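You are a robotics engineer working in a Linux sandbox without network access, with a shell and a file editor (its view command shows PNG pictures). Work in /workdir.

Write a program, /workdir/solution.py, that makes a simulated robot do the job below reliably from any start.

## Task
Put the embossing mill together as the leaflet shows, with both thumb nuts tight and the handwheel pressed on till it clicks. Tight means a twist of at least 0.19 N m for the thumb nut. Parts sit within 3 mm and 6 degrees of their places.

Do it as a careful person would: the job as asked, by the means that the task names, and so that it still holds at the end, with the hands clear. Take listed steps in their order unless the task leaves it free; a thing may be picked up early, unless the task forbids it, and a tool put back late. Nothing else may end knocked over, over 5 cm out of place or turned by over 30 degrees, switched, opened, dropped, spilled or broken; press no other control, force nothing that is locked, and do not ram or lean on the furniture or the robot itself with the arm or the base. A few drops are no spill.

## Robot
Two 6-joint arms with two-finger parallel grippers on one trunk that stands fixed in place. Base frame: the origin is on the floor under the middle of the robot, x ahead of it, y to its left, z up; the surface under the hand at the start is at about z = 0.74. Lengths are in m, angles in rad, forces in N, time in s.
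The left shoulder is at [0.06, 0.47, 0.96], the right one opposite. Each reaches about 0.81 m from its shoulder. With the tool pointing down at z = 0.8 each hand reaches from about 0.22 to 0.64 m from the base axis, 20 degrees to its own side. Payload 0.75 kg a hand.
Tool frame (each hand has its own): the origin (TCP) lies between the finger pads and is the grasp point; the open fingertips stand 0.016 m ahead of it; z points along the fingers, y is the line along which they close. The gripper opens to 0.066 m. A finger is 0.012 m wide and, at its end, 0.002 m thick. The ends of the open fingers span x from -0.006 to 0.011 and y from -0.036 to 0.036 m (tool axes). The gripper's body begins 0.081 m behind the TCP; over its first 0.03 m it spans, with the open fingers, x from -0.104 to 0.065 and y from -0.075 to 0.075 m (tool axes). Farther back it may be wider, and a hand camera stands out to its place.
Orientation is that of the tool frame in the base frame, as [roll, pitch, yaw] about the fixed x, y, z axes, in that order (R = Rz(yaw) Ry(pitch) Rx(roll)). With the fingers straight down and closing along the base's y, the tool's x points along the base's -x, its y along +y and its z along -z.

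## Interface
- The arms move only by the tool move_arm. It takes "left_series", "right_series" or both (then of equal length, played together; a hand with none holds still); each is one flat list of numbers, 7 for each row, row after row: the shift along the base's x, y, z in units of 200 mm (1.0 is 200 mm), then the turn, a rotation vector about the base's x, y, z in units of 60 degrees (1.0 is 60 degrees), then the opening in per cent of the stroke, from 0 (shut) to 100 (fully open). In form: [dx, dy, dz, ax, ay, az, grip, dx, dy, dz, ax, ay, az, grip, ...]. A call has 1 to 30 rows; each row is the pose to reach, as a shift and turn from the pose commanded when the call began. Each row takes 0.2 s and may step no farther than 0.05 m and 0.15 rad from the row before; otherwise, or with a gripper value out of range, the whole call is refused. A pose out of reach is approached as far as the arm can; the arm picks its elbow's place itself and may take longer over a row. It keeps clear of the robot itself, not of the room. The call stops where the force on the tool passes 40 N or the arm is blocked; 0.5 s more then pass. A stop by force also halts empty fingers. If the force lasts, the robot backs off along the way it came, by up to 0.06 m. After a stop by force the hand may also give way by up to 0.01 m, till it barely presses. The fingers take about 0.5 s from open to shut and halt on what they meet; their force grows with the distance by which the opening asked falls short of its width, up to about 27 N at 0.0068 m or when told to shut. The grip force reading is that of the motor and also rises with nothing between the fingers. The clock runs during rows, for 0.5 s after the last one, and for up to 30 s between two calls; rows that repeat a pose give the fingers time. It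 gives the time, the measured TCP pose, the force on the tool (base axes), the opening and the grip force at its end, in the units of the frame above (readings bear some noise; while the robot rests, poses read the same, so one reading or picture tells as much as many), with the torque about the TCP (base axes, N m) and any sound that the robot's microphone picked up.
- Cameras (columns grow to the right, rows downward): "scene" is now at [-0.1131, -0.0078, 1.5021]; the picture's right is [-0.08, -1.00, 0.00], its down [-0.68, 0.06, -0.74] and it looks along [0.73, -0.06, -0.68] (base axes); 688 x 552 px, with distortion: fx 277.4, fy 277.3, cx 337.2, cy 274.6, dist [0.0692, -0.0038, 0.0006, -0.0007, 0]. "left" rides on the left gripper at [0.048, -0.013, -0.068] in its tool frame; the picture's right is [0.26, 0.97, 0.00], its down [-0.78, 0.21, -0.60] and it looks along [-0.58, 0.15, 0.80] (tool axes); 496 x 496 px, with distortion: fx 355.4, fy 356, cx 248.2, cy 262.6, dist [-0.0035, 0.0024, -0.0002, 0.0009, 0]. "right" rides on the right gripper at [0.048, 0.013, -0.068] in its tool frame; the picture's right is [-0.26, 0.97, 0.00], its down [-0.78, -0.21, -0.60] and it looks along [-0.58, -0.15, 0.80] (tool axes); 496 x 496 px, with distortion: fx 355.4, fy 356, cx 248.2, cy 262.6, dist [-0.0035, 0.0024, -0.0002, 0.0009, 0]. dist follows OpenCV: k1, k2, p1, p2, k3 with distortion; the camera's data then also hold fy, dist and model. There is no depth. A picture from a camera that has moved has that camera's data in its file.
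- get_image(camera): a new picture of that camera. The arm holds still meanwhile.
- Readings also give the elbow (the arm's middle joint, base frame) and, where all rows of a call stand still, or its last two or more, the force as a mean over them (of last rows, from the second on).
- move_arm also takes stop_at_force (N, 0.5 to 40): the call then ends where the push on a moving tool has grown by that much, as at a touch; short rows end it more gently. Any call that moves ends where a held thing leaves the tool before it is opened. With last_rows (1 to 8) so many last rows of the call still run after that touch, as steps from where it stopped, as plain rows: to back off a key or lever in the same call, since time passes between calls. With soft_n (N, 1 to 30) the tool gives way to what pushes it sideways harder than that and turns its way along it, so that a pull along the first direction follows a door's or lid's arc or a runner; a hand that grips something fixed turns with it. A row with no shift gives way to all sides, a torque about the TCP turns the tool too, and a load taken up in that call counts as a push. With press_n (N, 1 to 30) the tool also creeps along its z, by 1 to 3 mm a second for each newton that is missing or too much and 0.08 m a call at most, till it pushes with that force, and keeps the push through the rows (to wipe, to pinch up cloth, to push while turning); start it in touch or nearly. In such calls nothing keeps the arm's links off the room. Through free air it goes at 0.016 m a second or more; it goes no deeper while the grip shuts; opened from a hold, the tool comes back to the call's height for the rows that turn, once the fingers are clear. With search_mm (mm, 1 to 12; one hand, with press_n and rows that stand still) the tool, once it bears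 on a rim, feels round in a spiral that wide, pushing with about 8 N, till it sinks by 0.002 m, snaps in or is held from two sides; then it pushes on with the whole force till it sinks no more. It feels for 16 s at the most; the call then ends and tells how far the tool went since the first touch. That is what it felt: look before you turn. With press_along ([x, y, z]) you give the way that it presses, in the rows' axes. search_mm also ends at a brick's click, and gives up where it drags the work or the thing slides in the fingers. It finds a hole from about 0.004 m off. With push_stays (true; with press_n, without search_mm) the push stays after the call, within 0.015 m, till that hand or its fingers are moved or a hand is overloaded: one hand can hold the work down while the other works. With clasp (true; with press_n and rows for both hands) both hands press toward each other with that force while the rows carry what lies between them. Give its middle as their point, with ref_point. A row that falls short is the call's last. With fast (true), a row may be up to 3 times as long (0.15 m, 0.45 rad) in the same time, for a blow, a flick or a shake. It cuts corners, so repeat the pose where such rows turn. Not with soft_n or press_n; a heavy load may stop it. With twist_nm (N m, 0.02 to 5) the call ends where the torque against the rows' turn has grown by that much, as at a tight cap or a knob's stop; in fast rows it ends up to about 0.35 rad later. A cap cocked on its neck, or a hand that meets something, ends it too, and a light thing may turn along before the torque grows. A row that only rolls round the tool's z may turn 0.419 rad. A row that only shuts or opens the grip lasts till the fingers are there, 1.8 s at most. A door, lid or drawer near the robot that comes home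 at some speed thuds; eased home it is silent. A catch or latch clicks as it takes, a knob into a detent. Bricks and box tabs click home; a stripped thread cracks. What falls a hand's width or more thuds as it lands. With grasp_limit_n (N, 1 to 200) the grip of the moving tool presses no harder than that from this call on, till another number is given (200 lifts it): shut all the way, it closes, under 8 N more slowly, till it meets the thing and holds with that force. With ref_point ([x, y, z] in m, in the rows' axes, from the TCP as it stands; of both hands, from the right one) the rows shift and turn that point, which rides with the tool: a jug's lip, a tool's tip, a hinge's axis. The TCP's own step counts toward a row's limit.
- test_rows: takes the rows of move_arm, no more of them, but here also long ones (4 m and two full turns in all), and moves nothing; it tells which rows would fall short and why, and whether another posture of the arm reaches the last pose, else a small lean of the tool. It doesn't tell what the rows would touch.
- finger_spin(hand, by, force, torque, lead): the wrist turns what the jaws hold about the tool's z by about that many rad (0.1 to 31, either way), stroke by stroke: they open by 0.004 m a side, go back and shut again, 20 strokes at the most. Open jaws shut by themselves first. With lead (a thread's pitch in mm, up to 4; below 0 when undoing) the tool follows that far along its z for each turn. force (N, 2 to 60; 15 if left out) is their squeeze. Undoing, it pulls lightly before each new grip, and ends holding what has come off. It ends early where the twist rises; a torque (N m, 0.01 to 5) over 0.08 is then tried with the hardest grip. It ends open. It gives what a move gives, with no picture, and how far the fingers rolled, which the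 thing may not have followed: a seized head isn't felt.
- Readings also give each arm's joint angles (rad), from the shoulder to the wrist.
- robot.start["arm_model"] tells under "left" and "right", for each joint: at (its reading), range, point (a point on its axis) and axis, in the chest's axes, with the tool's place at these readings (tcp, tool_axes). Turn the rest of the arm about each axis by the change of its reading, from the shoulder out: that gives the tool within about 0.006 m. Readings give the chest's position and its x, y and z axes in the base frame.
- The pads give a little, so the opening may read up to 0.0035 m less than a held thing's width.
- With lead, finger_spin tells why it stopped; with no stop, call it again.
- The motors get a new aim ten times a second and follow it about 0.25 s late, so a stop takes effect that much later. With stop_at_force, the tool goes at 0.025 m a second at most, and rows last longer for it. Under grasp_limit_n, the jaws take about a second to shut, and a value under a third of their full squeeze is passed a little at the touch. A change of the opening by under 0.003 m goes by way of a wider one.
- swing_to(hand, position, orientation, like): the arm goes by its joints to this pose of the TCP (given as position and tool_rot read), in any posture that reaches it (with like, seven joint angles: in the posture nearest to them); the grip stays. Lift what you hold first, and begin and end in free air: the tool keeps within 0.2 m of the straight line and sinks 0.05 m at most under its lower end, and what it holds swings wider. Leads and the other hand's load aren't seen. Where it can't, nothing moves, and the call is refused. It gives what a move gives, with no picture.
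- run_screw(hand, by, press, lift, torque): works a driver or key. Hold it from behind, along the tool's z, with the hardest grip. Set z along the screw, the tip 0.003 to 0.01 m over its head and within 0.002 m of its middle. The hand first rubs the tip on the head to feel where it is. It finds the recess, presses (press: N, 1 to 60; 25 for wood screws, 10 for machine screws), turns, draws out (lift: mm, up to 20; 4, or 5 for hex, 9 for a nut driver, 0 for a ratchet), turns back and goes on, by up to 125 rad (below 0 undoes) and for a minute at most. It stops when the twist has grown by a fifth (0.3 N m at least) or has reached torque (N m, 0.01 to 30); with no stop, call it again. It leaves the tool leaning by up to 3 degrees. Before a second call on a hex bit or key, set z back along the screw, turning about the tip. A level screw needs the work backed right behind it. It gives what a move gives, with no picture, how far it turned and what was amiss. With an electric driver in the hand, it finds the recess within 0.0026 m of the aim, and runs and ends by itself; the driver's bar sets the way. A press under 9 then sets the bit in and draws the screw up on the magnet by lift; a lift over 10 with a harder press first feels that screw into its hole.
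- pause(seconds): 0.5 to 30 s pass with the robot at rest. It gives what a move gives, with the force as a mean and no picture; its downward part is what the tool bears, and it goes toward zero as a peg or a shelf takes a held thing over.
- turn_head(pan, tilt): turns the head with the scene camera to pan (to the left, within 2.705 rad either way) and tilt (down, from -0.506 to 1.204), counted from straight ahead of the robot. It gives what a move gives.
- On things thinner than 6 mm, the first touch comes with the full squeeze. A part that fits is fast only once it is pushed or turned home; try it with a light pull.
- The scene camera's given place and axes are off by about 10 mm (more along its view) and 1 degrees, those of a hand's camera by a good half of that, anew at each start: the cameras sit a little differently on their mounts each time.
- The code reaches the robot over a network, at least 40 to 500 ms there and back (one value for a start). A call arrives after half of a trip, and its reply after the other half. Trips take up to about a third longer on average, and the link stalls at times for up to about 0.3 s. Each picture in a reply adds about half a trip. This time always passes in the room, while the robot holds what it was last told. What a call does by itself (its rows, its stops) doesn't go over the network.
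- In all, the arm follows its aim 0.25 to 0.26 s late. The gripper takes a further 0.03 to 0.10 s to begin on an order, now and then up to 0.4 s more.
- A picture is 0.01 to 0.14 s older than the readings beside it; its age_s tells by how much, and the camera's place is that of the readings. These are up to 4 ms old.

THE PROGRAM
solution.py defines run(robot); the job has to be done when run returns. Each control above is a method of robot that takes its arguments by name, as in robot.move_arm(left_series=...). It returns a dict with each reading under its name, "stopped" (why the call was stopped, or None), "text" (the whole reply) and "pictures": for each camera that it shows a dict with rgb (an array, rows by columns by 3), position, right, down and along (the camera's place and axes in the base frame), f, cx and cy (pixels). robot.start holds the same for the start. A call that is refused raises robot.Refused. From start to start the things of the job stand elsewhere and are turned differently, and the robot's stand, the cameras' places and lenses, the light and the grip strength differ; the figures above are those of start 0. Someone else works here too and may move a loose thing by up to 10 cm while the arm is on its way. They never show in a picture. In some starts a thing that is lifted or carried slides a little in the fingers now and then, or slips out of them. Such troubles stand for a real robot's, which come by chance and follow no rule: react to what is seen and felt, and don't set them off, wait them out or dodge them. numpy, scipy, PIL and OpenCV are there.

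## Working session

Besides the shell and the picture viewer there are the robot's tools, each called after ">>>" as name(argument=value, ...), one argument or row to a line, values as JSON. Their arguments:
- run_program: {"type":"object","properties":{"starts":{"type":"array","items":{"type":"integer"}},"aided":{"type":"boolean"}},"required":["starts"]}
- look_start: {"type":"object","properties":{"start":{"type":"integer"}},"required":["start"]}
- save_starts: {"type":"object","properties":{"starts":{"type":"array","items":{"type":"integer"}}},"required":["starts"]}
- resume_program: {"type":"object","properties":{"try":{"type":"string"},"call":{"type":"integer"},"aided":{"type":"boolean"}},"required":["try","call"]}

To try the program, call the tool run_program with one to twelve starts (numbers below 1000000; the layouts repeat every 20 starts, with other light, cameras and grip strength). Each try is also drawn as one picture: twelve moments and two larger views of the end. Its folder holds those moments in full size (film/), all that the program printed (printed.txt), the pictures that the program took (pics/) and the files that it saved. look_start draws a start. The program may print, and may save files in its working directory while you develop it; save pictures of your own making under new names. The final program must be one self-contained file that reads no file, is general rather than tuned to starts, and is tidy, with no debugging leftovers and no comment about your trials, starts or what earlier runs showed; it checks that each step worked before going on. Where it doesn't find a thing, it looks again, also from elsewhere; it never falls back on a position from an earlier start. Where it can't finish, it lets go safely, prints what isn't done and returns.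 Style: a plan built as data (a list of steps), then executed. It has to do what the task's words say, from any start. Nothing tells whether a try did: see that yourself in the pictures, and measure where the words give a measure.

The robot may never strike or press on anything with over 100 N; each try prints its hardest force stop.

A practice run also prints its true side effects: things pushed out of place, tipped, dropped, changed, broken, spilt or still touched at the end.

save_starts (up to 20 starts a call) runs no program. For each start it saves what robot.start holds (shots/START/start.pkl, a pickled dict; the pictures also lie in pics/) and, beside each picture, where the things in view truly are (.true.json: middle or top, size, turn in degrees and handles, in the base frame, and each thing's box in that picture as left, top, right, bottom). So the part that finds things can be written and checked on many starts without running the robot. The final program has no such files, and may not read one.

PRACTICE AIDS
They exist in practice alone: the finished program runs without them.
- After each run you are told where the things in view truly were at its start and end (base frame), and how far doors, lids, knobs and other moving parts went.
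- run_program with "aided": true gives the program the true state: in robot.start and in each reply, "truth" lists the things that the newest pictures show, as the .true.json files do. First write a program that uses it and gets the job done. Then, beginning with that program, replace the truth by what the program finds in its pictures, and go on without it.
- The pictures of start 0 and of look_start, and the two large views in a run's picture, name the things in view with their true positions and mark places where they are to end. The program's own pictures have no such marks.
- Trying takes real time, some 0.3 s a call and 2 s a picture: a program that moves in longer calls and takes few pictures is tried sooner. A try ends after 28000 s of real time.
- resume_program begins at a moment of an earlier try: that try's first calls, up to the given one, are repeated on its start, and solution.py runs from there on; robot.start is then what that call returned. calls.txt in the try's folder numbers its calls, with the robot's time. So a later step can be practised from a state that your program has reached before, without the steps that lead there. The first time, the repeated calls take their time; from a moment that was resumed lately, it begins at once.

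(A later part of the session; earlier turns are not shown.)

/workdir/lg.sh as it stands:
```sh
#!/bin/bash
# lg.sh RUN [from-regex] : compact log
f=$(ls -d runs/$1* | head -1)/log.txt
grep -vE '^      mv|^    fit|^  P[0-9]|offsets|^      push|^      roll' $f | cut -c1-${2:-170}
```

>>> run_program(
  starts=[14,15,16,17,18,19,20,21],
)

```text
start 14: the program ran to its end; ended at 1903 s after 740 calls; force stops 0; side effects: none; picture: runs/036_start14/film.png
truly, at the start (base frame, m): mill frame middle [0.534, -0.063, 0.797], turned -74.0 degrees; rubber roller middle [0.674, 0.211, 0.764], turned -178.0 degrees; brass roller middle [0.604, 0.199, 0.764], turned -178.0 degrees; bronze bearing middle [0.495, -0.225, 0.762], turned -90.0 degrees; pressure block middle [0.495, -0.34, 0.76], turned -90.0 degrees; clamp bar middle [0.58, -0.23, 0.758], turned -90.0 degrees; feed table middle [0.505, 0.26, 0.758], turned -88.0 degrees; bronze bearing middle [0.495, -0.282, 0.762], turned -90.0 degrees; pressure block middle [0.495, -0.397, 0.76], turned -90.0 degrees; clamp bar middle [0.58, -0.285, 0.758], turned -90.0 degrees; feed table middle [0.508, 0.151, 0.758], turned -88.0 degrees; thumb nut middle [0.665, -0.232, 0.755], turned 90.0 degrees; thumb nut middle [0.665, -0.294, 0.755], turned 90.0 degrees; handwheel middle [0.619, -0.381, 0.774], turned 0.0 degrees; roller board middle [0.582, 0.208, 0.747], turned -88.0 degrees; bearing board middle [0.58, -0.31, 0.749], turned -90.0 degrees
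truly, at the end (base frame, m): mill frame middle [0.33, -0.008, 0.797], turned -79.0 degrees; rubber roller middle [0.33, -0.008, 0.78], turned 11.0 degrees; brass roller middle [0.332, -0.018, 0.812], turned -169.0 degrees; bronze bearing middle [0.341, -0.062, 0.799], turned 101.0 degrees; pressure block middle [0.32, 0.046, 0.824], turned 101.0 degrees; clamp bar middle [0.341, -0.062, 0.84], turned 101.0 degrees; feed table middle [0.503, 0.261, 0.758], turned -88.0 degrees; bronze bearing middle [0.32, 0.046, 0.799], turned 101.0 degrees; pressure block middle [0.34, -0.063, 0.824], turned 101.0 degrees; clamp bar middle [0.32, 0.046, 0.84], turned 101.0 degrees; feed table middle [0.506, 0.151, 0.758], turned -88.0 degrees; thumb nut middle [0.665, -0.232, 0.755], turned 90.0 degrees; thumb nut middle [0.665, -0.294, 0.755], turned 90.0 degrees; handwheel middle [0.619, -0.381, 0.774], turned 0.0 degrees; bearing board middle [0.58, -0.31, 0.749], turned -90.0 degrees; roller board middle [0.579, 0.208, 0.747], turned -88.0 degrees
thumb nut far from the handwheel: no grip gets the thumb nut from where it lies to its place [c474]
thumb nut far from the handwheel: no grip gets the thumb nut from where it lies to its place [c512]
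thumb nut far from the handwheel: no grip gets the thumb nut from where it lies to its place [c550]
thumb nut far from the handwheel: no grip gets the thumb nut from where it lies to its place [c587]
thumb nut far from the handwheel: no grip gets the thumb nut from where it lies to its place [c625]
thumb nut far from the handwheel: no grip gets the thumb nut from where it lies to its place [c662]
thumb nut far from the handwheel: no grip gets the thumb nut from where it lies to its place [c699]
thumb nut far from the handwheel: no grip gets the thumb nut from where it lies to its place [c736]
Not done: thumb nut far from the handwheel; thumb nut by the handwheel; feed table by the studs; feed table by the dowels; handwheel [c740]
END 740 calls, 174 pictures, 1702 s real, 505 s cpu [c740]

start 15: the program ran to its end; ended at 1567 s after 981 calls; force stops 0; side effects: none; picture: runs/036_start15/film.png
truly, at the start (base frame, m): mill frame middle [0.533, -0.055, 0.797], turned -92.0 degrees; rubber roller middle [0.672, 0.2, 0.764], turned 180.0 degrees; brass roller middle [0.602, 0.19, 0.764], turned 180.0 degrees; bronze bearing middle [0.495, -0.225, 0.762], turned -90.0 degrees; pressure block middle [0.495, -0.34, 0.76], turned -90.0 degrees; clamp bar middle [0.58, -0.23, 0.758], turned -90.0 degrees; feed table middle [0.505, 0.255, 0.758], turned -90.0 degrees; bronze bearing middle [0.495, -0.282, 0.762], turned -90.0 degrees; pressure block middle [0.495, -0.397, 0.76], turned -90.0 degrees; clamp bar middle [0.58, -0.285, 0.758], turned -90.0 degrees; feed table middle [0.505, 0.145, 0.758], turned -90.0 degrees; thumb nut middle [0.665, -0.232, 0.755], turned 90.0 degrees; thumb nut middle [0.665, -0.294, 0.755], turned 90.0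 degrees; handwheel middle [0.619, -0.381, 0.774], turned 0.0 degrees; bearing board middle [0.58, -0.31, 0.749], turned -90.0 degrees; roller board middle [0.58, 0.2, 0.747], turned -90.0 degrees
truly, at the end (base frame, m): mill frame middle [0.328, -0.014, 0.797], turned -64.0 degrees; rubber roller middle [0.328, -0.014, 0.78], turned 26.0 degrees; brass roller middle [0.332, -0.022, 0.812], turned -154.0 degrees; bronze bearing middle [0.304, 0.036, 0.799], turned 116.0 degrees; pressure block middle [0.304, 0.036, 0.824], turned 116.0 degrees; clamp bar middle [0.351, -0.064, 0.84], turned 116.0 degrees; feed table middle [0.282, -0.036, 0.791], turned 116.0 degrees; pressure block middle [0.352, -0.063, 0.824], turned 116.0 degrees; clamp bar middle [0.304, 0.035, 0.84], turned 116.0 degrees; feed table middle [0.373, 0.007, 0.791], turned 115.0 degrees; thumb nut middle [0.371, -0.054, 0.852], turned -49.0 degrees; thumb nut middle [0.323, 0.045, 0.852], turned -46.0 degrees; handwheel middle [0.363, -0.085, 0.812], turned -154.0 degrees; bearing board middle [0.578, -0.311, 0.749], turned -90.0 degrees; roller board middle [0.576, 0.202, 0.747], turned -90.0 degrees
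clamp bar far from the handwheel: the right arm was stopped: stopped in row 5 (right hand): the held thing left the tool; the commanded pose is now th [c403]
The mill is put together. [c981]
END 981 calls, 151 pictures, 1476 s real, 163 s cpu [c981]

start 16: the program ran to its end; ended at 1749 s after 1048 calls; force stops 0; side effects: none; picture: runs/036_start16/film.png
truly, at the start (base frame, m): mill frame middle [0.575, -0.043, 0.797], turned -81.0 degrees; rubber roller middle [0.672, 0.2, 0.764], turned -180.0 degrees; brass roller middle [0.602, 0.19, 0.764], turned -180.0 degrees; bronze bearing middle [0.495, -0.225, 0.762], turned -90.0 degrees; pressure block middle [0.495, -0.34, 0.76], turned -90.0 degrees; clamp bar middle [0.58, -0.23, 0.758], turned -90.0 degrees; feed table middle [0.505, 0.255, 0.758], turned -90.0 degrees; bronze bearing middle [0.495, -0.282, 0.762], turned -90.0 degrees; pressure block middle [0.495, -0.397, 0.76], turned -90.0 degrees; clamp bar middle [0.58, -0.285, 0.758], turned -90.0 degrees; feed table middle [0.505, 0.145, 0.758], turned -90.0 degrees; thumb nut middle [0.665, -0.232, 0.755], turned 90.0 degrees; thumb nut middle [0.665, -0.294, 0.755], turned 90.0 degrees; handwheel middle [0.619, -0.381, 0.774], turned 0.0 degrees; bearing board middle [0.58, -0.31, 0.749], turned -90.0 degrees; roller board middle [0.58, 0.2, 0.747], turned -90.0 degrees
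truly, at the end (base frame, m): mill frame middle [0.311, -0.02, 0.797], turned -71.0 degrees; rubber roller middle [0.312, -0.02, 0.78], turned 19.0 degrees; brass roller middle [0.315, -0.029, 0.812], turned -161.0 degrees; bronze bearing middle [0.293, 0.032, 0.799], turned 109.0 degrees; pressure block middle [0.293, 0.032, 0.824], turned 109.0 degrees; clamp bar middle [0.33, -0.072, 0.84], turned 110.0 degrees; feed table middle [0.359, -0.003, 0.791], turned -70.0 degrees; bronze bearing middle [0.33, -0.072, 0.799], turned 109.0 degrees; pressure block middle [0.33, -0.072, 0.824], turned 109.0 degrees; clamp bar middle [0.293, 0.032, 0.84], turned 109.0 degrees; feed table middle [0.264, -0.037, 0.791], turned -70.0 degrees; thumb nut middle [0.351, -0.065, 0.852], turned -2.0 degrees; thumb nut middle [0.314, 0.039, 0.852], turned -50.0 degrees; handwheel middle [0.338, -0.095, 0.812], turned -161.0 degrees; bearing board middle [0.577, -0.31, 0.749], turned -90.0 degrees; roller board middle [0.578, 0.201, 0.747], turned -90.0 degrees
The mill is put together. [c1048]
END 1048 calls, 155 pictures, 1586 s real, 167 s cpu [c1048]

start 17: the program ran to its end; ended at 2462 s after 1231 calls; force stops 0; side effects: none; picture: runs/036_start17/film.png
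truly, at the start (base frame, m): mill frame middle [0.561, -0.047, 0.797], turned -75.0 degrees; rubber roller middle [0.672, 0.2, 0.764], turned 180.0 degrees; brass roller middle [0.602, 0.19, 0.764], turned 180.0 degrees; bronze bearing middle [0.497, -0.225, 0.762], turned -88.0 degrees; pressure block middle [0.5, -0.34, 0.76], turned -88.0 degrees; clamp bar middle [0.582, -0.228, 0.758], turned -88.0 degrees; feed table middle [0.505, 0.255, 0.758], turned -90.0 degrees; bronze bearing middle [0.499, -0.282, 0.762], turned -88.0 degrees; pressure block middle [0.502, -0.397, 0.76], turned -88.0 degrees; clamp bar middle [0.584, -0.283, 0.758], turned -88.0 degrees; feed table middle [0.505, 0.145, 0.758], turned -90.0 degrees; thumb nut middle [0.667, -0.227, 0.755], turned 92.0 degrees; thumb nut middle [0.669, -0.289, 0.755], turned 92.0 degrees; handwheel middle [0.625, -0.378, 0.774], turned 1.0 degrees; bearing board middle [0.585, -0.308, 0.749], turned -88.0 degrees; roller board middle [0.58, 0.2, 0.747], turned -90.0 degrees
truly, at the end (base frame, m): mill frame middle [0.324, -0.012, 0.797], turned -63.0 degrees; rubber roller middle [0.325, -0.012, 0.78], turned 27.0 degrees; brass roller middle [0.329, -0.021, 0.812], turned -153.0 degrees; bronze bearing middle [0.299, 0.037, 0.799], turned -63.0 degrees; pressure block middle [0.299, 0.037, 0.824], turned 117.0 degrees; clamp bar middle [0.349, -0.061, 0.84], turned 117.0 degrees; feed table middle [0.369, 0.01, 0.791], turned -63.0 degrees; bronze bearing middle [0.35, -0.061, 0.799], turned 117.0 degrees; pressure block middle [0.35, -0.061, 0.824], turned 117.0 degrees; clamp bar middle [0.3, 0.037, 0.84], turned 117.0 degrees; feed table middle [0.28, -0.035, 0.791], turned -63.0 degrees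; thumb nut middle [0.319, 0.047, 0.852], turned -155.0 degrees; thumb nut middle [0.369, -0.051, 0.852], turned 25.0 degrees; handwheel middle [0.36, -0.083, 0.812], turned -153.0 degrees; bearing board middle [0.578, -0.31, 0.749], turned -88.0 degrees; roller board middle [0.577, 0.201, 0.747], turned -90.0 degrees
thumb nut far from the handwheel: the right arm was stopped: stopped in row 7 (right hand): the held thing left the tool; the commanded pose is now th [c593]
thumb nut far from the handwheel: the left arm was stopped: stopped in row 8 (left hand): the held thing left the tool; the commanded pose is now the  [c715]
thumb nut far from the handwheel: the left arm was stopped: stopped in row 8 (left hand): the held thing left the tool; the commanded pose is now the  [c734]
thumb nut far from the handwheel: the left arm was stopped: stopped in row 3 (left hand): the held thing left the tool; the commanded pose is now the  [c783]
thumb nut far from the handwheel: the left arm was stopped: stopped in row 3 (left hand): the held thing left the tool; the commanded pose is now the  [c803]
thumb nut far from the handwheel: the left arm was stopped: stopped in row 3 (left hand): the held thing left the tool; the commanded pose is now the  [c825]
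The mill is put together. [c1231]
END 1231 calls, 180 pictures, 1878 s real, 209 s cpu [c1231]

start 18: the program ran to its end; ended at 1648 s after 1116 calls; force stops 0; side effects: none; picture: runs/036_start18/film.png
truly, at the start (base frame, m): mill frame middle [0.525, -0.044, 0.797], turned -95.0 degrees; rubber roller middle [0.672, 0.2, 0.764], turned 180.0 degrees; brass roller middle [0.602, 0.19, 0.764], turned 180.0 degrees; bronze bearing middle [0.495, -0.225, 0.762], turned -90.0 degrees; pressure block middle [0.495, -0.34, 0.76], turned -90.0 degrees; clamp bar middle [0.58, -0.23, 0.758], turned -90.0 degrees; feed table middle [0.505, 0.255, 0.758], turned -90.0 degrees; bronze bearing middle [0.495, -0.282, 0.762], turned -90.0 degrees; pressure block middle [0.495, -0.397, 0.76], turned -90.0 degrees; clamp bar middle [0.58, -0.285, 0.758], turned -90.0 degrees; feed table middle [0.505, 0.145, 0.758], turned -90.0 degrees; thumb nut middle [0.665, -0.232, 0.755], turned 90.0 degrees; thumb nut middle [0.665, -0.294, 0.755], turned 90.0 degrees; handwheel middle [0.619, -0.381, 0.774], turned 0.0 degrees; roller board middle [0.58, 0.2, 0.747], turned -90.0 degrees; bearing board middle [0.58, -0.31, 0.749], turned -90.0 degrees
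truly, at the end (base frame, m): mill frame middle [0.316, -0.013, 0.797], turned -66.0 degrees; rubber roller middle [0.316, -0.012, 0.78], turned 24.0 degrees; brass roller middle [0.32, -0.021, 0.812], turned -156.0 degrees; bronze bearing middle [0.338, -0.063, 0.799], turned -66.0 degrees; pressure block middle [0.294, 0.038, 0.824], turned 114.0 degrees; clamp bar middle [0.338, -0.063, 0.84], turned 113.0 degrees; feed table middle [0.361, 0.007, 0.791], turned -66.0 degrees; bronze bearing middle [0.294, 0.038, 0.799], turned 114.0 degrees; pressure block middle [0.338, -0.063, 0.824], turned 114.0 degrees; clamp bar middle [0.294, 0.038, 0.84], turned 114.0 degrees; feed table middle [0.27, -0.033, 0.791], turned -66.0 degrees; thumb nut middle [0.358, -0.054, 0.852], turned -150.0 degrees; thumb nut middle [0.314, 0.046, 0.852], turned -49.0 degrees; handwheel middle [0.348, -0.085, 0.812], turned -156.0 degrees; bearing board middle [0.577, -0.311, 0.749], turned -90.0 degrees; roller board middle [0.577, 0.201, 0.747], turned -90.0 degrees
thumb nut far from the handwheel: the left arm was stopped: stopped in row 8 (left hand): the held thing left the tool; the commanded pose is now the  [c621]
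thumb nut by the handwheel: the right arm was stopped: stopped in row 3 (right hand): the held thing left the tool; the commanded pose is now the meas [c836]
thumb nut by the handwheel: the right arm was stopped: stopped in row 1 (right hand): the held thing left the tool; the commanded pose is now the meas [c855]
The mill is put together. [c1116]
END 1116 calls, 164 pictures, 1553 s real, 154 s cpu [c1116]

start 19: the program ran to its end; ended at 1889 s after 1108 calls; force stops 0; side effects: none; picture: runs/036_start19/film.png
truly, at the start (base frame, m): mill frame middle [0.572, -0.044, 0.797], turned -69.0 degrees; rubber roller middle [0.672, 0.2, 0.764], turned 180.0 degrees; brass roller middle [0.602, 0.19, 0.764], turned 180.0 degrees; bronze bearing middle [0.495, -0.225, 0.762], turned -90.0 degrees; pressure block middle [0.495, -0.34, 0.76], turned -90.0 degrees; clamp bar middle [0.58, -0.23, 0.758], turned -90.0 degrees; feed table middle [0.505, 0.255, 0.758], turned -90.0 degrees; bronze bearing middle [0.495, -0.282, 0.762], turned -90.0 degrees; pressure block middle [0.495, -0.397, 0.76], turned -90.0 degrees; clamp bar middle [0.58, -0.285, 0.758], turned -90.0 degrees; feed table middle [0.505, 0.145, 0.758], turned -90.0 degrees; thumb nut middle [0.665, -0.232, 0.755], turned 90.0 degrees; thumb nut middle [0.665, -0.294, 0.755], turned 90.0 degrees; handwheel middle [0.619, -0.381, 0.774], turned 0.0 degrees; bearing board middle [0.58, -0.31, 0.749], turned -90.0 degrees; roller board middle [0.58, 0.2, 0.747], turned -90.0 degrees
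truly, at the end (base frame, m): mill frame middle [0.319, -0.013, 0.797], turned -65.0 degrees; rubber roller middle [0.32, -0.013, 0.78], turned 25.0 degrees; brass roller middle [0.323, -0.022, 0.812], turned -155.0 degrees; bronze bearing middle [0.296, 0.037, 0.799], turned 115.0 degrees; pressure block middle [0.296, 0.037, 0.824], turned 115.0 degrees; clamp bar middle [0.342, -0.063, 0.84], turned 115.0 degrees; feed table middle [0.365, 0.007, 0.791], turned -65.0 degrees; bronze bearing middle [0.342, -0.064, 0.799], turned 115.0 degrees; pressure block middle [0.342, -0.063, 0.824], turned 115.0 degrees; clamp bar middle [0.297, 0.037, 0.84], turned 115.0 degrees; feed table middle [0.274, -0.035, 0.791], turned -65.0 degrees; thumb nut middle [0.362, -0.054, 0.852], turned -138.0 degrees; thumb nut middle [0.316, 0.046, 0.852], turned -53.0 degrees; handwheel middle [0.353, -0.085, 0.812], turned -155.0 degrees; bearing board middle [0.577, -0.312, 0.749], turned -90.0 degrees; roller board middle [0.577, 0.201, 0.747], turned -90.0 degrees
thumb nut far from the handwheel: the left arm was stopped: stopped in row 3 (left hand): the held thing left the tool; the commanded pose is now the  [c685]
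The mill is put together. [c1108]
END 1108 calls, 158 pictures, 1668 s real, 153 s cpu [c1108]

start 20: the program ran to its end; ended at 1530 s after 1007 calls; force stops 0; side effects: none; picture: runs/036_start20/film.png
truly, at the start (base frame, m): mill frame middle [0.528, -0.072, 0.797], turned -82.0 degrees; rubber roller middle [0.676, 0.172, 0.764], turned -180.0 degrees; brass roller middle [0.606, 0.162, 0.764], turned -180.0 degrees; bronze bearing middle [0.495, -0.225, 0.762], turned -90.0 degrees; pressure block middle [0.495, -0.34, 0.76], turned -90.0 degrees; clamp bar middle [0.58, -0.23, 0.758], turned -90.0 degrees; feed table middle [0.508, 0.226, 0.758], turned -90.0 degrees; bronze bearing middle [0.495, -0.282, 0.762], turned -90.0 degrees; pressure block middle [0.495, -0.397, 0.76], turned -90.0 degrees; clamp bar middle [0.58, -0.285, 0.758], turned -90.0 degrees; feed table middle [0.509, 0.116, 0.758], turned -90.0 degrees; thumb nut middle [0.665, -0.232, 0.755], turned 90.0 degrees; thumb nut middle [0.665, -0.294, 0.755], turned 90.0 degrees; handwheel middle [0.619, -0.381, 0.774], turned 0.0 degrees; bearing board middle [0.58, -0.31, 0.749], turned -90.0 degrees
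truly, at the end (base frame, m): mill frame middle [0.331, -0.019, 0.797], turned -61.0 degrees; rubber roller middle [0.331, -0.02, 0.78], turned -151.0 degrees; brass roller middle [0.336, -0.027, 0.812], turned -150.0 degrees; bronze bearing middle [0.305, 0.029, 0.799], turned 119.0 degrees; pressure block middle [0.305, 0.029, 0.824], turned 119.0 degrees; clamp bar middle [0.358, -0.067, 0.84], turned 119.0 degrees; feed table middle [0.288, -0.044, 0.791], turned -60.0 degrees; bronze bearing middle [0.358, -0.067, 0.799], turned -61.0 degrees; pressure block middle [0.358, -0.067, 0.824], turned -61.0 degrees; clamp bar middle [0.305, 0.029, 0.84], turned 119.0 degrees; feed table middle [0.375, 0.005, 0.791], turned 119.0 degrees; thumb nut middle [0.377, -0.056, 0.852], turned -44.0 degrees; thumb nut middle [0.324, 0.04, 0.852], turned -43.0 degrees; handwheel middle [0.371, -0.088, 0.812], turned -150.0 degrees; bearing board middle [0.579, -0.31, 0.749], turned -90.0 degrees; roller board middle [0.581, 0.173, 0.747], turned -90.0 degrees
The mill is put together. [c1007]
END 1007 calls, 153 pictures, 1484 s real, 175 s cpu [c1007]

start 21: the program ran to its end; ended at 1428 s after 947 calls; force stops 0; side effects: none; picture: runs/036_start21/film.png
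truly, at the start (base frame, m): mill frame middle [0.552, -0.041, 0.797], turned -93.0 degrees; rubber roller middle [0.672, 0.2, 0.764], turned 180.0 degrees; brass roller middle [0.602, 0.19, 0.764], turned 180.0 degrees; bronze bearing middle [0.495, -0.225, 0.762], turned -90.0 degrees; pressure block middle [0.495, -0.34, 0.76], turned -90.0 degrees; clamp bar middle [0.58, -0.23, 0.758], turned -90.0 degrees; feed table middle [0.505, 0.255, 0.758], turned -90.0 degrees; bronze bearing middle [0.495, -0.282, 0.762], turned -90.0 degrees; pressure block middle [0.495, -0.397, 0.76], turned -90.0 degrees; clamp bar middle [0.58, -0.285, 0.758], turned -90.0 degrees; feed table middle [0.505, 0.145, 0.758], turned -90.0 degrees; thumb nut middle [0.665, -0.232, 0.755], turned 90.0 degrees; thumb nut middle [0.665, -0.294, 0.755], turned 90.0 degrees; handwheel middle [0.619, -0.381, 0.774], turned 0.0 degrees; roller board middle [0.58, 0.2, 0.747], turned -90.0 degrees; bearing board middle [0.58, -0.31, 0.749], turned -90.0 degrees
truly, at the end (base frame, m): mill frame middle [0.311, -0.033, 0.797], turned -78.0 degrees; rubber roller middle [0.311, -0.034, 0.78], turned 12.0 degrees; brass roller middle [0.313, -0.043, 0.812], turned -167.0 degrees; pressure block middle [0.299, 0.021, 0.824], turned 102.0 degrees; clamp bar middle [0.322, -0.087, 0.84], turned 103.0 degrees; feed table middle [0.36, -0.023, 0.791], turned -78.0 degrees; pressure block middle [0.322, -0.087, 0.824], turned 102.0 degrees; clamp bar middle [0.299, 0.02, 0.84], turned 102.0 degrees; feed table middle [0.262, -0.044, 0.791], turned -77.0 degrees; thumb nut middle [0.344, -0.083, 0.852], turned -157.0 degrees; thumb nut middle [0.32, 0.025, 0.852], turned -61.0 degrees; handwheel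 middle [0.328, -0.111, 0.812], turned -167.0 degrees; bearing board middle [0.577, -0.311, 0.749], turned -90.0 degrees; roller board middle [0.578, 0.201, 0.747], turned -90.0 degrees
thumb nut by the handwheel: the right arm was stopped: stopped in row 2 (right hand): the held thing left the tool; the commanded pose is now the meas [c783]
The mill is put together. [c947]
END 947 calls, 140 pictures, 1461 s real, 169 s cpu [c947]
```

```bash
cd /workdir; ./lg.sh 036_start14 220 | sed -n '/step 0/,/step 2/p' | head -40;  ./lg.sh 036_start14 220 | sed -n '/step 10/,$p' | head -40
```

```text
=== step 0 find the frame and the parts: call 0, t 0.0, 0 s real, 1 s cpu
   mount [-2.12 -1.11  4.55 -0.18  0.14  0.14] [228.29 213.57 206.21]
   mount [ 5.68  3.42 -5.45 -0.26 -0.01  0.56] [200.52 192.1  182.83]
   loose 12 calls [('bronze bearing', 494, -228, 759, 90), ('pressure block', 494, -343, 759, 90), ('pressure block', 494, -400, 758, 90), ('clamp bar', 579, -288, 756, -90), ('clamp bar', 578, -233, 758, -90), ('thumb n
=== step 1 slide the frame within reach of both hands: call 45, t 114.5, 160 s real, 29 s cpu
   shut 16.0 32.9
   shut 16.2 33.6
=== step 2 rubber roller: call 100, t 228.4, 266 s real, 38 s cpu
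=== step 10 thumb nut far from the handwheel: call 463, t 788.6, 821 s real, 100 s cpu
thumb nut far from the handwheel: no grip gets the thumb nut from where it lies to its place
   fit_all 0.78
   examine thumb nut True at [ 662.55 -295.71  750.7 ] up [-0.01 -0.01  1.  ]
   fit_all 0.79
   examine thumb nut True at [ 662.88 -233.54  750.75] up [-0.07 -0.    1.  ]
   loose 21 calls [('thumb nut', 663, -296, 751, 0), ('thumb nut', 663, -234, 751, 0)]
thumb nut far from the handwheel: no grip gets the thumb nut from where it lies to its place
   fit_all 0.77
   examine thumb nut True at [ 662.93 -295.57  750.73] up [-0.02 -0.01  1.  ]
   fit_all 0.78
   examine thumb nut True at [ 662.82 -233.39  750.97] up [-0.07 -0.02  1.  ]
   loose 21 calls [('thumb nut', 663, -296, 751, 0), ('thumb nut', 663, -233, 751, 0)]
thumb nut far from the handwheel: no grip gets the thumb nut from where it lies to its place
   fit_all 0.77
   examine thumb nut True at [ 662.78 -295.42  750.71] up [-0.02  0.    1.  ]
   fit_all 0.77
   examine thumb nut True at [ 663.85 -233.33  749.95] up [0.   0.01 1.  ]
   loose 20 calls [('thumb nut', 663, -295, 751, 0), ('thumb nut', 664, -233, 750, 0)]
thumb nut far from the handwheel: no grip gets the thumb nut from where it lies to its place
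   fit_all 0.78
   examine thumb nut True at [ 663.07 -295.24  750.83] up [-0.01 -0.01  1.  ]
   fit_all 0.79
   examine thumb nut True at [ 663.26 -232.98  750.5 ] up [-0.05 -0.    1.  ]
   loose 21 calls [('thumb nut', 663, -295, 751, 0), ('thumb nut', 663, -233, 750, 0)]
thumb nut far from the handwheel: no grip gets the thumb nut from where it lies to its place
   fit_all 0.78
   examine thumb nut True at [ 663.14 -294.94  752.84] up [-0.02 -0.01  1.  ]
   fit_all 0.78
   examine thumb nut True at [ 663.08 -233.1   750.69] up [-0.05 -0.01  1.  ]
   loose 20 calls [('thumb nut', 663, -295, 753, 0), ('thumb nut', 663, -233, 751, 0)]
thumb nut far from the handwheel: no grip gets the thumb nut from where it lies to its place
   fit_all 0.76
   examine thumb nut True at [ 662.47 -295.24  750.99] up [-0.02  0.    1.  ]
   fit_all 0.77
   examine thumb nut True at [ 663.31 -232.82  750.13] up [-0.04  0.01  1.  ]
   loose 20 calls [('thumb nut', 662, -295, 751, 0), ('thumb nut', 663, -233, 750, 0)]
thumb nut far from the handwheel: no grip gets the thumb nut from where it lies to its place
   fit_all 0.77
   examine thumb nut True at [ 663.4  -294.75  752.59] up [-0.02 -0.01  1.  ]
```

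```bash
cd /workdir && sed -n '/step 10/,/step 11/p' runs/036_start17/log.txt | grep -vE '^    fit|offsets' | cut -c1-200 | head -230
```

```text
=== step 10 thumb nut far from the handwheel: call 553, t 1102.7, 1009 s real, 98 s cpu
 pick thumb nut at [ 666.12 -296.49  752.97] by right cost 3.3 grip [ 0.    2.28 21.2 ] leans [20, 20]
      mv r c556 err [ 2.68 -1.39  1.69  0.09 -0.1  -0.38] F [0.3, -0.2, 2.1] w 65.6
  P95 right call 557 tool [ 647.39 -305.65  824.76] w 65.6
      mv r c558 err [-2.04 -2.83 -1.69  0.07  0.53 -0.12] F [-7.0, -2.2, 1.4] w 65.6
  P96 right call 559 tool [ 652.99 -298.97  789.09] w 65.6
      mv r c561 err [-0.28  0.85  0.93  0.03 -0.26  0.22] F [-6.6, -1.7, 1.4] w 32.5
      mv r c562 err [0.24 0.52 0.98 0.15 0.05 0.01] F [-0.9, -0.1, 1.7] w 32.5
      mv r c563 err [ 0.21 -0.41  0.65  0.01 -0.08 -0.28] F [-0.4, -0.4, 1.2] w 32.5
      mv r c564 err [-0.13 -0.62 -0.4   0.   -0.15 -0.02] F [-8.4, -2.3, 0.9] w 32.5
      mv r c565 err [ 0.81  1.38  1.22 -0.06  0.07  0.15] F [-8.4, -2.2, 1.4] w 32.5
      mv r c566 err [-1.56  0.96 -2.8  -0.02  0.21  0.11] F [0.4, 0.4, 1.0] w 32.5
   shut 22.2 25.9
      mv r c568 err [-1.37 -0.79 -5.46 -0.28  0.61 -0.19] F [4.5, 1.5, -3.2] w 22.2
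      mv r c569 err [-0.81 -0.39 -2.6   0.07  0.11  0.2 ] F [2.8, 0.9, -2.6] w 22.2
  P97 right call 570 tool [ 657.8  -295.12  895.73] w 22.2
      mv r c572 err [ 6.28  3.87  3.72  0.6  -1.33  0.02] F [1.2, 0.9, 1.9] w 22.1
      mv r c573 err [-2.12 -0.67  1.4   0.06  0.07  0.3 ] F [-1.5, 0.8, 1.1] w 22.1
      mv r c574 err [-0.78 -0.38  0.88 -0.14  0.29 -0.13] F [-3.7, -2.2, 1.3] w 22.1
      mv contact r c575 err [ 1.54  0.46  4.15  0.09 -0.1  -0.14] F [-4.9, -5.1, 12.1] w 22.1
      mv r c578 err [ 1.17  0.17  1.21 -0.04 -0.41 -0.  ] F [-0.1, -0.2, -3.5] w 35.4
 pick thumb nut at [ 331.56 -229.51  747.52] by right cost 4.4 grip [ 0.  -3.4 21. ] leans [0, 0]
      mv r c581 err [ 1.07 -0.4  -0.05 -0.08  0.2  -0.23] F [0.2, 0.4, 2.7] w 66.4
  P98 right call 582 tool [ 335.11 -227.85  820.97] w 66.4
      mv r c583 err [-0.79  0.51  0.47 -0.15  0.17  0.43] F [-1.7, -0.5, 0.3] w 66.4
  P99 right call 584 tool [ 334.15 -226.05  784.25] w 66.4
      mv r c586 err [ 0.57  1.76  0.96  0.07 -0.19 -0.2 ] F [1.6, 0.5, 1.3] w 32.0
      mv r c587 err [ 1.26 -0.17  0.47  0.32 -0.21  0.23] F [0.0, 1.0, 1.9] w 32.0
      mv r c588 err [ 0.24 -0.51  0.55 -0.06 -0.03 -0.36] F [0.9, 0.1, 0.0] w 32.0
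      mv r c589 err [-0.76  0.11  0.73  0.24  0.08 -0.15] F [-1.6, -1.8, 1.3] w 32.0
      mv r c590 err [-0.29 -0.46  0.37 -0.22  0.12  0.17] F [-0.4, -0.6, 1.4] w 32.0
   shut 23.599999999999998 26.5
      mv r c592 err [ 1.19  0.72  0.44  0.22 -0.25 -0.02] F [1.6, 1.4, -2.8] w 23.6
   reply move_arm [] stopped in row 7 (right hand): the held thing left the tool; the commanded pose is now the measured one
thumb nut far from the handwheel: the right arm was stopped: stopped in row 7 (right hand): the held thing left the tool; the commanded pose is now the measured one
      mv contact r c595 err [ 0.07  0.   -1.4  -0.18  0.2  -0.01] F [-0.5, -0.4, -3.4] w 7.8
      mv r c598 err [-1.83 -1.65 -3.68 -0.35  0.14  0.17] F [-1.9, -4.1, -1.5] w 65.4
  P100 right call 599 tool [ 247.58  -80.02 1017.85] w 65.4
      mv r c600 err [ 1.93  2.42  4.55  0.64 -0.5   0.08] F [2.6, 2.6, 0.0] w 65.4
  P101 right call 601 tool [ 260.55 -253.92  970.17] w 65.4
      mv r c602 err [-6.1  -2.73 -6.23 -0.34  0.65  0.08] F [-3.7, -2.3, 1.0] w 65.4
  P102 right call 603 tool [ 418.62 -209.95  887.53] w 65.4
      mv r c604 err [ 4.82  3.41  3.55 -0.02 -0.32  0.06] F [-2.8, -1.8, -0.3] w 65.4
  P103 right call 605 tool [ 440.21 -225.41  897.85] w 65.4
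      mv r c607 err [-0.37  0.42  0.46  0.35 -0.06 -0.24] F [0.5, -0.1, 1.2] w 65.4
  P104 right call 608 tool [ 465.21 -193.49  894.76] w 65.4
   fit_all 0.72
   examine thumb nut True at [ 448.81 -212.11  750.73] up [ 0.01 -0.02 -1.  ]
   loose 9 calls [('thumb nut', 665, -234, 753, 0), ('thumb nut', 449, -212, 751, -180)]
 pick thumb nut at [ 665.09 -234.11  753.38] by right cost 5.1 grip [ 0.    2.28 21.2 ] leans [20, 20]
      mv r c611 err [-1.1  -0.11  0.12 -0.03  0.12 -0.13] F [-1.8, 0.3, 1.6] w 65.4
  P105 right call 612 tool [ 642.59 -242.02  823.58] w 65.4
      mv r c613 err [-0.6  -1.02 -0.82 -0.31  0.13  0.04] F [-7.8, -3.4, 1.6] w 65.4
  P106 right call 614 tool [ 650.76 -235.77  789.51] w 65.4
      mv r c616 err [-0.57  0.09  0.71  0.29  0.16  0.09] F [-8.3, -4.2, 0.9] w 32.5
      mv r c617 err [ 2.12 -0.59  1.    0.06 -0.13 -0.39] F [-9.6, -4.5, 0.9] w 32.5
      mv r c618 err [ 2.72 -0.01  2.92  0.09 -0.39 -0.19] F [8.7, 2.7, -2.3] w 32.5
      mv r c619 err [-0.24 -0.95 -2.81 -0.12 -0.21  0.22] F [9.7, 4.4, -1.3] w 32.5
   shut 22.5 26.0
      mv r c621 err [-3.25 -0.11 -6.62 -0.47  1.15  0.08] F [1.8, 0.3, -3.3] w 22.5
      mv r c622 err [-0.5   0.51  1.26  0.25 -0.27  0.21] F [1.3, 0.3, -2.0] w 22.5
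  P107 right call 623 tool [ 653.5  -232.38  900.23] w 22.5
      mv r c625 err [ 4.35  4.72  4.02  0.32 -1.01 -0.04] F [1.2, 0.9, 1.4] w 22.5
      mv r c626 err [-0.53  0.34  1.12  0.04 -0.05  0.37] F [0.3, -0.5, 2.0] w 22.5
      mv contact r c627 err [-0.84 -0.75  2.54  0.07  0.26  0.29] F [-4.8, -3.3, 9.0] w 22.5
      mv r c630 err [-0.54 -1.86 -0.07  0.27 -0.02  0.25] F [0.4, -0.1, -3.0] w 35.5
 pick thumb nut at [ 329.11 -230.75  747.53] by right cost 4.7 grip [ 0.  -3.4 21. ] leans [0, 0]
      mv r c633 err [ 0.86  2.53  0.05 -0.08  0.18 -0.29] F [1.5, 0.5, 2.7] w 66.0
  P108 right call 634 tool [ 332.89 -226.11  821.07] w 66.0
      mv r c635 err [-1.17 -0.57  1.22  0.07 -0.14 -0.33] F [0.4, -0.2, 1.8] w 66.0
  P109 right call 636 tool [ 331.32 -228.66  784.86] w 66.0
      mv r c638 err [-0.65 -0.99 -1.69  0.05  0.03  0.21] F [-2.8, -2.3, 1.1] w 31.9
      mv r c639 err [ 0.57  1.21  0.1   0.37 -0.18 -0.21] F [-0.5, -1.0, 1.1] w 31.9
      mv r c640 err [-1.16 -1.76  0.5  -0.59  0.44  0.01] F [-1.7, -1.0, 1.2] w 31.9
      mv r c641 err [-0.28  1.32  0.6   0.13  0.01 -0.13] F [-2.4, -1.4, 1.1] w 31.9
      mv r c642 err [ 1.94  0.08  0.72  0.05 -0.31 -0.05] F [0.3, -0.6, 1.9] w 31.9
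      mv r c643 err [ 0.89  1.7   0.14  0.47 -0.23  0.17] F [-0.1, -1.1, 0.7] w 31.9
      mv r c644 err [-0.56 -0.97  0.05 -0.45  0.07 -0.25] F [-0.9, 0.1, 0.7] w 31.9
   shut 23.8 25.5
      mv r c646 err [ 1.3   0.56  2.17  0.33 -0.39 -0.04] F [2.0, 0.5, -3.5] w 23.8
      mv r c647 err [-1.81 -0.75 -1.24 -0.    0.56  0.38] F [-0.7, 0.1, -4.2] w 22.4
  P110 right call 648 tool [ 331.   -229.88  899.68] w 22.4
      mv r c649 err [ 0.94  0.62  4.69  0.42 -0.4   0.01] F [2.9, 4.2, 1.2] w 22.4
  P111 right call 650 tool [323.63  47.42 900.64] w 22.4
   => along 35.99 (36.1) aside 2.02 off [-0.75  1.88 35.99  0.53 -0.22 -0.13]
      mv r c651 err [ 0.74 -2.67 -8.87 -0.58  0.04 -0.26] F [5.9, 9.9, 3.0] w 22.4
      mv r c652 err [0.64 1.02 8.17 0.54 0.04 0.27] F [-3.9, -7.6, -1.9] w 22.4
      mv r c653 err [ 1.46 -1.49 -7.79 -0.55 -0.04 -0.36] F [1.7, 1.8, 0.9] w 22.4
      mv r c654 err [-0.56  0.75  4.64 -0.05  0.19 -0.1 ] F [-1.2, -3.5, -2.5] w 22.4
      mv r c655 err [-1.63 -1.37 -9.38 -0.37  0.4   0.4 ] F [-3.0, -5.9, 0.3] w 22.4
      mv r c656 err [ 0.02 -1.14  2.45  0.03 -0.3  -0.11] F [5.3, 9.7, -1.2] w 22.4
  P112 right call 657 tool [322.46  44.88 886.07] w 22.4
   => along 21.85 (21.9) aside 0.49 off [ 0.48 -0.11 21.85  0.27 -0.19 -0.  ]
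      push [-0.09  0.34 -2.  ] c658 tool [323.01  44.91 886.87] F [0.4, 3.0, -1.1]
      push    at [ 0.66  0.45 22.64]
      push [-0.5   0.29 -2.  ] c659 tool [323.15  46.02 888.04] F [2.1, 3.0, -0.8]
      push    at [-0.36  1.16 23.79]
      push [-0.62 -0.58 -2.  ] c660 tool [323.76  46.61 886.41] F [4.5, 9.3, -0.9]
      push    at [-0.66  2.04 22.15]
      push [-0.72 -0.69 -2.  ] c661 tool [323.76  46.61 885.01] F [4.1, 9.9, 0.7]
      push    at [-0.64  2.04 20.75]
      push [-0.73 -0.68 -2.  ] c662 tool [322.83  44.73 877.75] F [5.4, 12.5, -0.6]
      push    at [ 0.79  0.22 13.52]
      push [-0.4   0.44 -2.  ] c663 tool [322.93  44.88 877.34] F [3.0, 7.2, -1.3]
      push    at [ 0.7   0.44 13.1 ]
      push [-0.51  0.31 -2.  ] c664 tool [323.04  45.09 877.63] F [2.4, 4.3, -1.4]
      push    at [ 0.55  0.65 13.38]
      push [-0.59  0.15 -2.  ] c665 tool [321.53  45.77 874.13] F [6.6, 11.0, -0.4]
      push    at [-0.71 -0.37  9.87]
      push [ 0.44 -0.31 -2.8 ] c666 tool [321.65  45.39 870.79] F [5.5, 10.8, 0.6]
      push    at [-0.27 -0.4   6.54]
   feel_in (13, 7) True in 9 steps, F [ 5.5 10.8  0.6]
      mv contact r c667 err [-0.42  0.21  3.33 -0.5   0.21  0.08] F [-8.6, -14.1, 3.4] w 22.3
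      push [ 0.35 -0.03 -1.8 ] c668 tool [322.06  45.77 870.56] F [-7.5, -12.1, 4.3]
      push    at [-0.33 -0.28  6.36]
  P113 right call 669 tool [322.06  45.77 870.56] w 22.3
   => along 6.31 (6.4) aside 0.56 off [-0.32 -0.47  6.31 -0.48 -0.25 -0.13]
   shut 22.599999999999998 13.1
      roll c671 q6 2.738 twist 0.06 F [1.6, 1.9, 7.7] w 22.6 t 1375.2
      mv r c674 err [ 0.76  1.23  8.16  0.47 -0.04 -0.2 ] F [-1.9, -5.9, -1.7] w 39.9
      mv r c677 err [ 2.95  0.44  3.25  0.53 -0.9   0.01] F [4.0, 1.6, 0.4] w 65.7
      mv l c678 err [-0.85 -0.61  4.4  -0.45 -0.33  0.21] F [-3.5, 6.1, -1.4] w 66.0
  P114 left call 679 tool [320.16  41.14 904.4 ] w 66.0
   inspect 5.7 (5.8) score 0.69 frame [324.75 -13.15] -63.6
      mv l c680 err [-0.52 -0.13  0.56 -0.17 -0.31 -0.2 ] F [0.5, -0.6, 1.4] w 66.0
      roll c681 q6 -2.749 twist 0.02 F [3.2, -5.3, -0.2] w 66.0 t 1399.6
      mv l c682 err [ 0.17  0.19 -1.97  0.22 -0.06  0.11] F [2.7, -5.5, -1.2] w 66.0
      push [-0.12 -0.13  1.38] c683 tool [319.29  49.23 869.6 ] F [2.4, -3.5, -1.9]
      push [-0.14 -0.17  1.25] c684 tool [318.89  50.17 870.12] F [0.4, 0.7, -2.8]
      push [ 0.14 -0.83  0.89] c685 tool [319.23  49.23 872.19] F [-0.5, 0.9, -2.4]
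   shut 23.5 10.0
      push [-0.  -0.  -1.5] c687 tool [318.99  48.35 874.1 ] F [0.0, 2.4, 0.2]
      roll c688 q6 2.731 twist 0.07 F [1.9, -1.8, 3.8] w 22.7 t 1413.3
      push [0. 0. 8.] c690 tool [316.4   47.66 876.07] F [0.2, -1.5, -3.1]
      roll c691 q6 -2.742 twist -0.04 F [4.6, -7.3, -1.3] w 41.5 t 1420.0
  P115 left call 692 tool [320.67  47.47 879.61] w 41.5
   inspect 5.8 (5.9) score 0.70 frame [325.08 -14.65] -63.4
      mv l c693 err [ 0.63 -1.41  2.96 -0.28 -0.03 -0.06] F [3.0, -5.6, 0.0] w 41.5
      push [-0.4   0.89 -1.86] c694 tool [319.2   48.2  871.88] F [3.2, -5.7, 0.1]
   shut 23.0 10.2
      push [-0.  -0.  -1.5] c696 tool [318.59  49.06 869.76] F [3.2, -4.1, 1.1]
      roll c697 q6 2.738 twist 0.02 F [2.8, -4.4, 3.5] w 23.0 t 1432.0
      push [0. 0. 8.] c699 tool [314.68  49.68 871.13] F [-0.7, -0.6, -3.7]
      roll c700 q6 -2.744 twist -0.01 F [3.4, -4.8, -1.3] w 42.0 t 1438.7
  P116 left call 701 tool [318.81  48.   876.81] w 42.0
   inspect 5.3 (5.3) score 0.73 frame [324.91 -13.9 ] -63.2
      mv l c702 err [-0.29  0.9   0.27 -0.09 -0.14 -0.05] F [0.0, -0.6, 1.8] w 42.0
   shut 22.700000000000003 10.0
      push [-0.  -0.  -1.5] c704 tool [318.03  51.63 866.74] F [-1.2, 1.9, 5.0]
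      roll c705 q6 2.733 twist 0.07 F [1.2, -2.9, 5.2] w 22.7 t 1449.3
      push [0. 0. 8.] c707 tool [315.1   52.15 864.3 ] F [-0.7, 1.1, -0.5]
      roll c708 q6 -2.738 twist 0.02 F [2.1, -2.6, -1.4] w 41.6 t 1456.2
  P117 left call 709 tool [320.06  52.52 864.19] w 41.6
   inspect 5.0 (5.0) score 0.67 frame [324.65 -13.65] -63.1
      mv l c710 err [ 0.78  0.22 -3.49  0.4   0.23  0.18] F [5.1, -6.0, -1.2] w 41.6
      push [-0.46 -0.13  2.05] c711 tool [319.39  49.97 868.41] F [4.4, -6.6, -0.9]
      push [-0.74 -0.29  1.11] c712 tool [318.29  49.13 869.79] F [4.2, -5.4, -0.7]
   shut 23.099999999999998 9.9
      push [-0.  -0.  -1.5] c714 tool [317.83  49.55 870.48] F [3.2, -4.5, -0.7]
   reply move_arm [] stopped in row 8 (left hand): the held thing left the tool; the commanded pose is now the measured one
thumb nut far from the handwheel: the left arm was stopped: stopped in row 8 (left hand): the held thing left the tool; the commanded pose is now the measured one
      mv contact l c717 err [-0.79  2.25 -2.89  0.54  0.26  0.  ] F [0.0, -0.7, -2.7] w 14.1
      mv l c720 err [ 0.07 -1.82  6.57 -0.44 -0.7  -0.3 ] F [3.9, -1.8, 0.8] w 65.7
      mv r c721 err [-2.89 -1.41 -4.86 -0.56  0.22 -0.35] F [-1.8, -4.6, -1.9] w 65.7
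  P118 right call 722 tool [ 245.43  -78.63 1016.66] w 65.7
      mv r c723 err [ 5.64  2.88  6.76  0.65 -0.89  0.19] F [3.5, 3.1, 1.3] w 65.7
      mv l c724 err [ 1.46  0.06  0.42  0.35 -0.03 -0.15] F [-4.0, 5.7, -0.4] w 65.7
  P119 left call 725 tool [320.96  45.62 900.42] w 65.7
   inspect 3.8 (3.8) score 0.68 frame [324.03 -10.62] -62.4
      mv l c726 err [ 2.14 -0.1   1.2  -0.1  -0.    0.23] F [0.5, -0.9, 2.0] w 65.7
      roll c727 q6 -2.745 twist -0.01 F [4.7, -5.3, -0.7] w 65.7 t 1497.8
      mv l c728 err [ 0.38  1.19 -2.14  0.05  0.27  0.14] F [4.1, -7.6, 0.1] w 65.7
      push [-0.26 -0.84  1.49] c729 tool [316.95  52.46 867.32] F [2.4, -4.1, -2.9]
      push [ 0.09 -0.73  1.34] c730 tool [316.07  52.95 867.69] F [1.4, -1.3, -4.1]
      push [ 0.7  -1.07  1.08] c731 tool [316.78  51.62 870.18] F [-0.8, 1.2, -1.9]
   shut 24.1 10.6
      push [-0.  -0.  -1.5] c733 tool [317.09  50.85 871.1 ] F [3.1, -4.1, 0.8]
   reply move_arm [] stopped in row 8 (left hand): the held thing left the tool; the commanded pose is now the measured one
thumb nut far from the handwheel: the left arm was stopped: stopped in row 8 (left hand): the held thing left the tool; the commanded pose is now the measured one
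      mv contact l c736 err [-1.86  4.   -5.89  0.63  0.59  0.31] F [0.2, -1.1, -2.7] w 16.9
      mv l c739 err [-1.15  0.71  2.79 -0.45 -0.85 -0.32] F [3.9, -2.3, 0.9] w 65.9
      mv r c740 err [ 2.4  -1.41 -7.13 -1.35  0.55  0.08] F [-2.7, -4.6, -1.5] w 65.7
  P120 right call 741 tool [ 250.33  -76.28 1014.4 ] w 65.7
      mv r c742 err [-0.49  2.15 -1.82  0.    0.03  0.03] F [3.9, 2.8, -0.3] w 65.7
      mv l c743 err [-1.98 -0.08 -0.19  0.15 -0.14 -0.49] F [-3.3, 5.5, -1.0] w 65.9
  P121 left call 744 tool [317.56  45.68 899.81] w 65.9
   inspect 2.9 (3.0) score 0.71 frame [324.01 -10.41] -62.4
      mv l c745 err [ 1.65 -1.17  2.84 -0.37 -0.21 -0.31] F [0.2, -0.9, 2.3] w 65.9
      roll c746 q6 -2.744 twist -0.03 F [3.1, -3.8, -2.1] w 65.9 t 1540.7
      mv l c747 err [-1.55 -0.25 -0.68  0.23  0.07  0.16] F [4.1, -6.4, -1.0] w 65.9
      push [1.08 0.17 0.48] c748 tool [315.4   51.51 867.84] F [3.0, -4.2, -1.8]
      push [1.16 0.16 0.39] c749 tool [315.5   51.6  868.03] F [2.6, -3.8, -0.9]
      push [1.08 0.1  0.26] c750 tool [317.47  52.48 868.34] F [0.2, -1.7, -2.3]
   shut 24.1 9.9
      push [-0.  -0.  -1.5] c752 tool [317.07  52.21 868.96] F [1.5, -2.1, 0.8]
      roll c753 q6 2.737 twist 0.05 F [-2.0, 1.5, 4.0] w 22.6 t 1554.8
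      push [0. 0. 8.] c755 tool [313.54  51.87 871.57] F [0.1, -0.8, -2.9]
      roll c756 q6 -2.740 twist -0.02 F [3.7, -6.6, -0.7] w 41.6 t 1561.6
  P122 left call 757 tool [318.93  52.66 873.88] w 41.6
   inspect 2.8 (2.8) score 0.73 frame [323.08  -9.17] -61.4
      mv l c758 err [ 1.67  1.13 -0.39  0.25  0.18 -0.04] F [4.3, -6.0, -1.4] w 41.6
      push [-1.17 -0.79  0.27] c759 tool [315.32  54.01 867.33] F [5.2, -4.7, -0.8]
   shut 22.700000000000003 9.9
      push [-0.  -0.  -1.5] c761 tool [315.    53.37 866.66] F [4.4, -5.8, -0.2]
      roll c762 q6 2.740 twist 0.03 F [3.8, -3.7, 2.0] w 22.7 t 1573.3
      push [0. 0. 8.] c764 tool [310.88  54.62 869.04] F [0.1, 0.0, -2.8]
      roll c765 q6 -2.738 twist -0.03 F [2.4, -3.4, -1.6] w 41.8 t 1580.0
  P123 left call 766 tool [315.41  54.21 873.09] w 41.8
   inspect 2.5 (2.5) score 0.74 frame [322.87  -8.38] -61.1
      mv l c767 err [-1.16 -0.05 -1.2  -0.35  0.03  0.26] F [-0.2, 0.3, 1.4] w 41.8
      push [0.81 0.03 0.84] c768 tool [313.65  54.35 865.45] F [-2.6, 4.8, 0.2]
      push [ 0.69 -0.06  1.53] c769 tool [312.9   55.14 865.4 ] F [-2.2, 3.0, -0.4]
      push [ 1.21 -0.61  1.56] c770 tool [313.44  54.59 867.68] F [-3.5, 4.7, -0.7]
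   shut 22.700000000000003 9.5
      push [-0.  -0.  -1.5] c772 tool [314.22  54.33 868.  ] F [-1.8, 3.8, 4.5]
      roll c773 q6 2.724 twist 0.16 F [0.7, -2.8, 5.3] w 23.2 t 1594.1
      push [0. 0. 8.] c775 tool [312.68  53.42 864.58] F [2.7, -2.9, -1.4]
      roll c776 q6 -2.740 twist -0.03 F [4.3, -6.1, -1.2] w 42.4 t 1601.2
  P124 left call 777 tool [314.    54.81 865.56] w 42.4
   inspect 1.8 (1.9) score 0.70 frame [322.47  -8.71] -61.1
      mv l c778 err [ 0.06  0.49 -0.2   0.03 -0.17 -0.23] F [3.9, -6.2, -1.4] w 42.4
   shut 23.3 10.1
      push [-0.  -0.  -1.5] c780 tool [313.98  54.91 866.28] F [4.4, -6.3, -0.3]
      roll c781 q6 -2.251 twist 0.00 F [0.0, 0.4, 0.1] w 23.4 t 1609.3
      roll c782 q6 -1.766 twist 0.15 F [1.2, 0.7, -6.0] w 23.3 t 1611.0
   reply move_arm [] stopped in row 3 (left hand): the held thing left the tool; the commanded pose is now the measured one
thumb nut far from the handwheel: the left arm was stopped: stopped in row 3 (left hand): the held thing left the tool; the commanded pose is now the measured one
      mv contact l c785 err [-1.2   0.91 -4.98  0.63  0.25 -0.16] F [0.7, -0.6, -2.9] w 9.2
      mv l c788 err [-1.51 -2.61  3.21 -0.19 -0.35 -0.06] F [3.9, -2.0, 0.7] w 65.8
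      mv r c789 err [ 2.55  0.45 -6.14 -0.95  0.24 -0.11] F [-2.2, -4.3, -1.4] w 65.7
```

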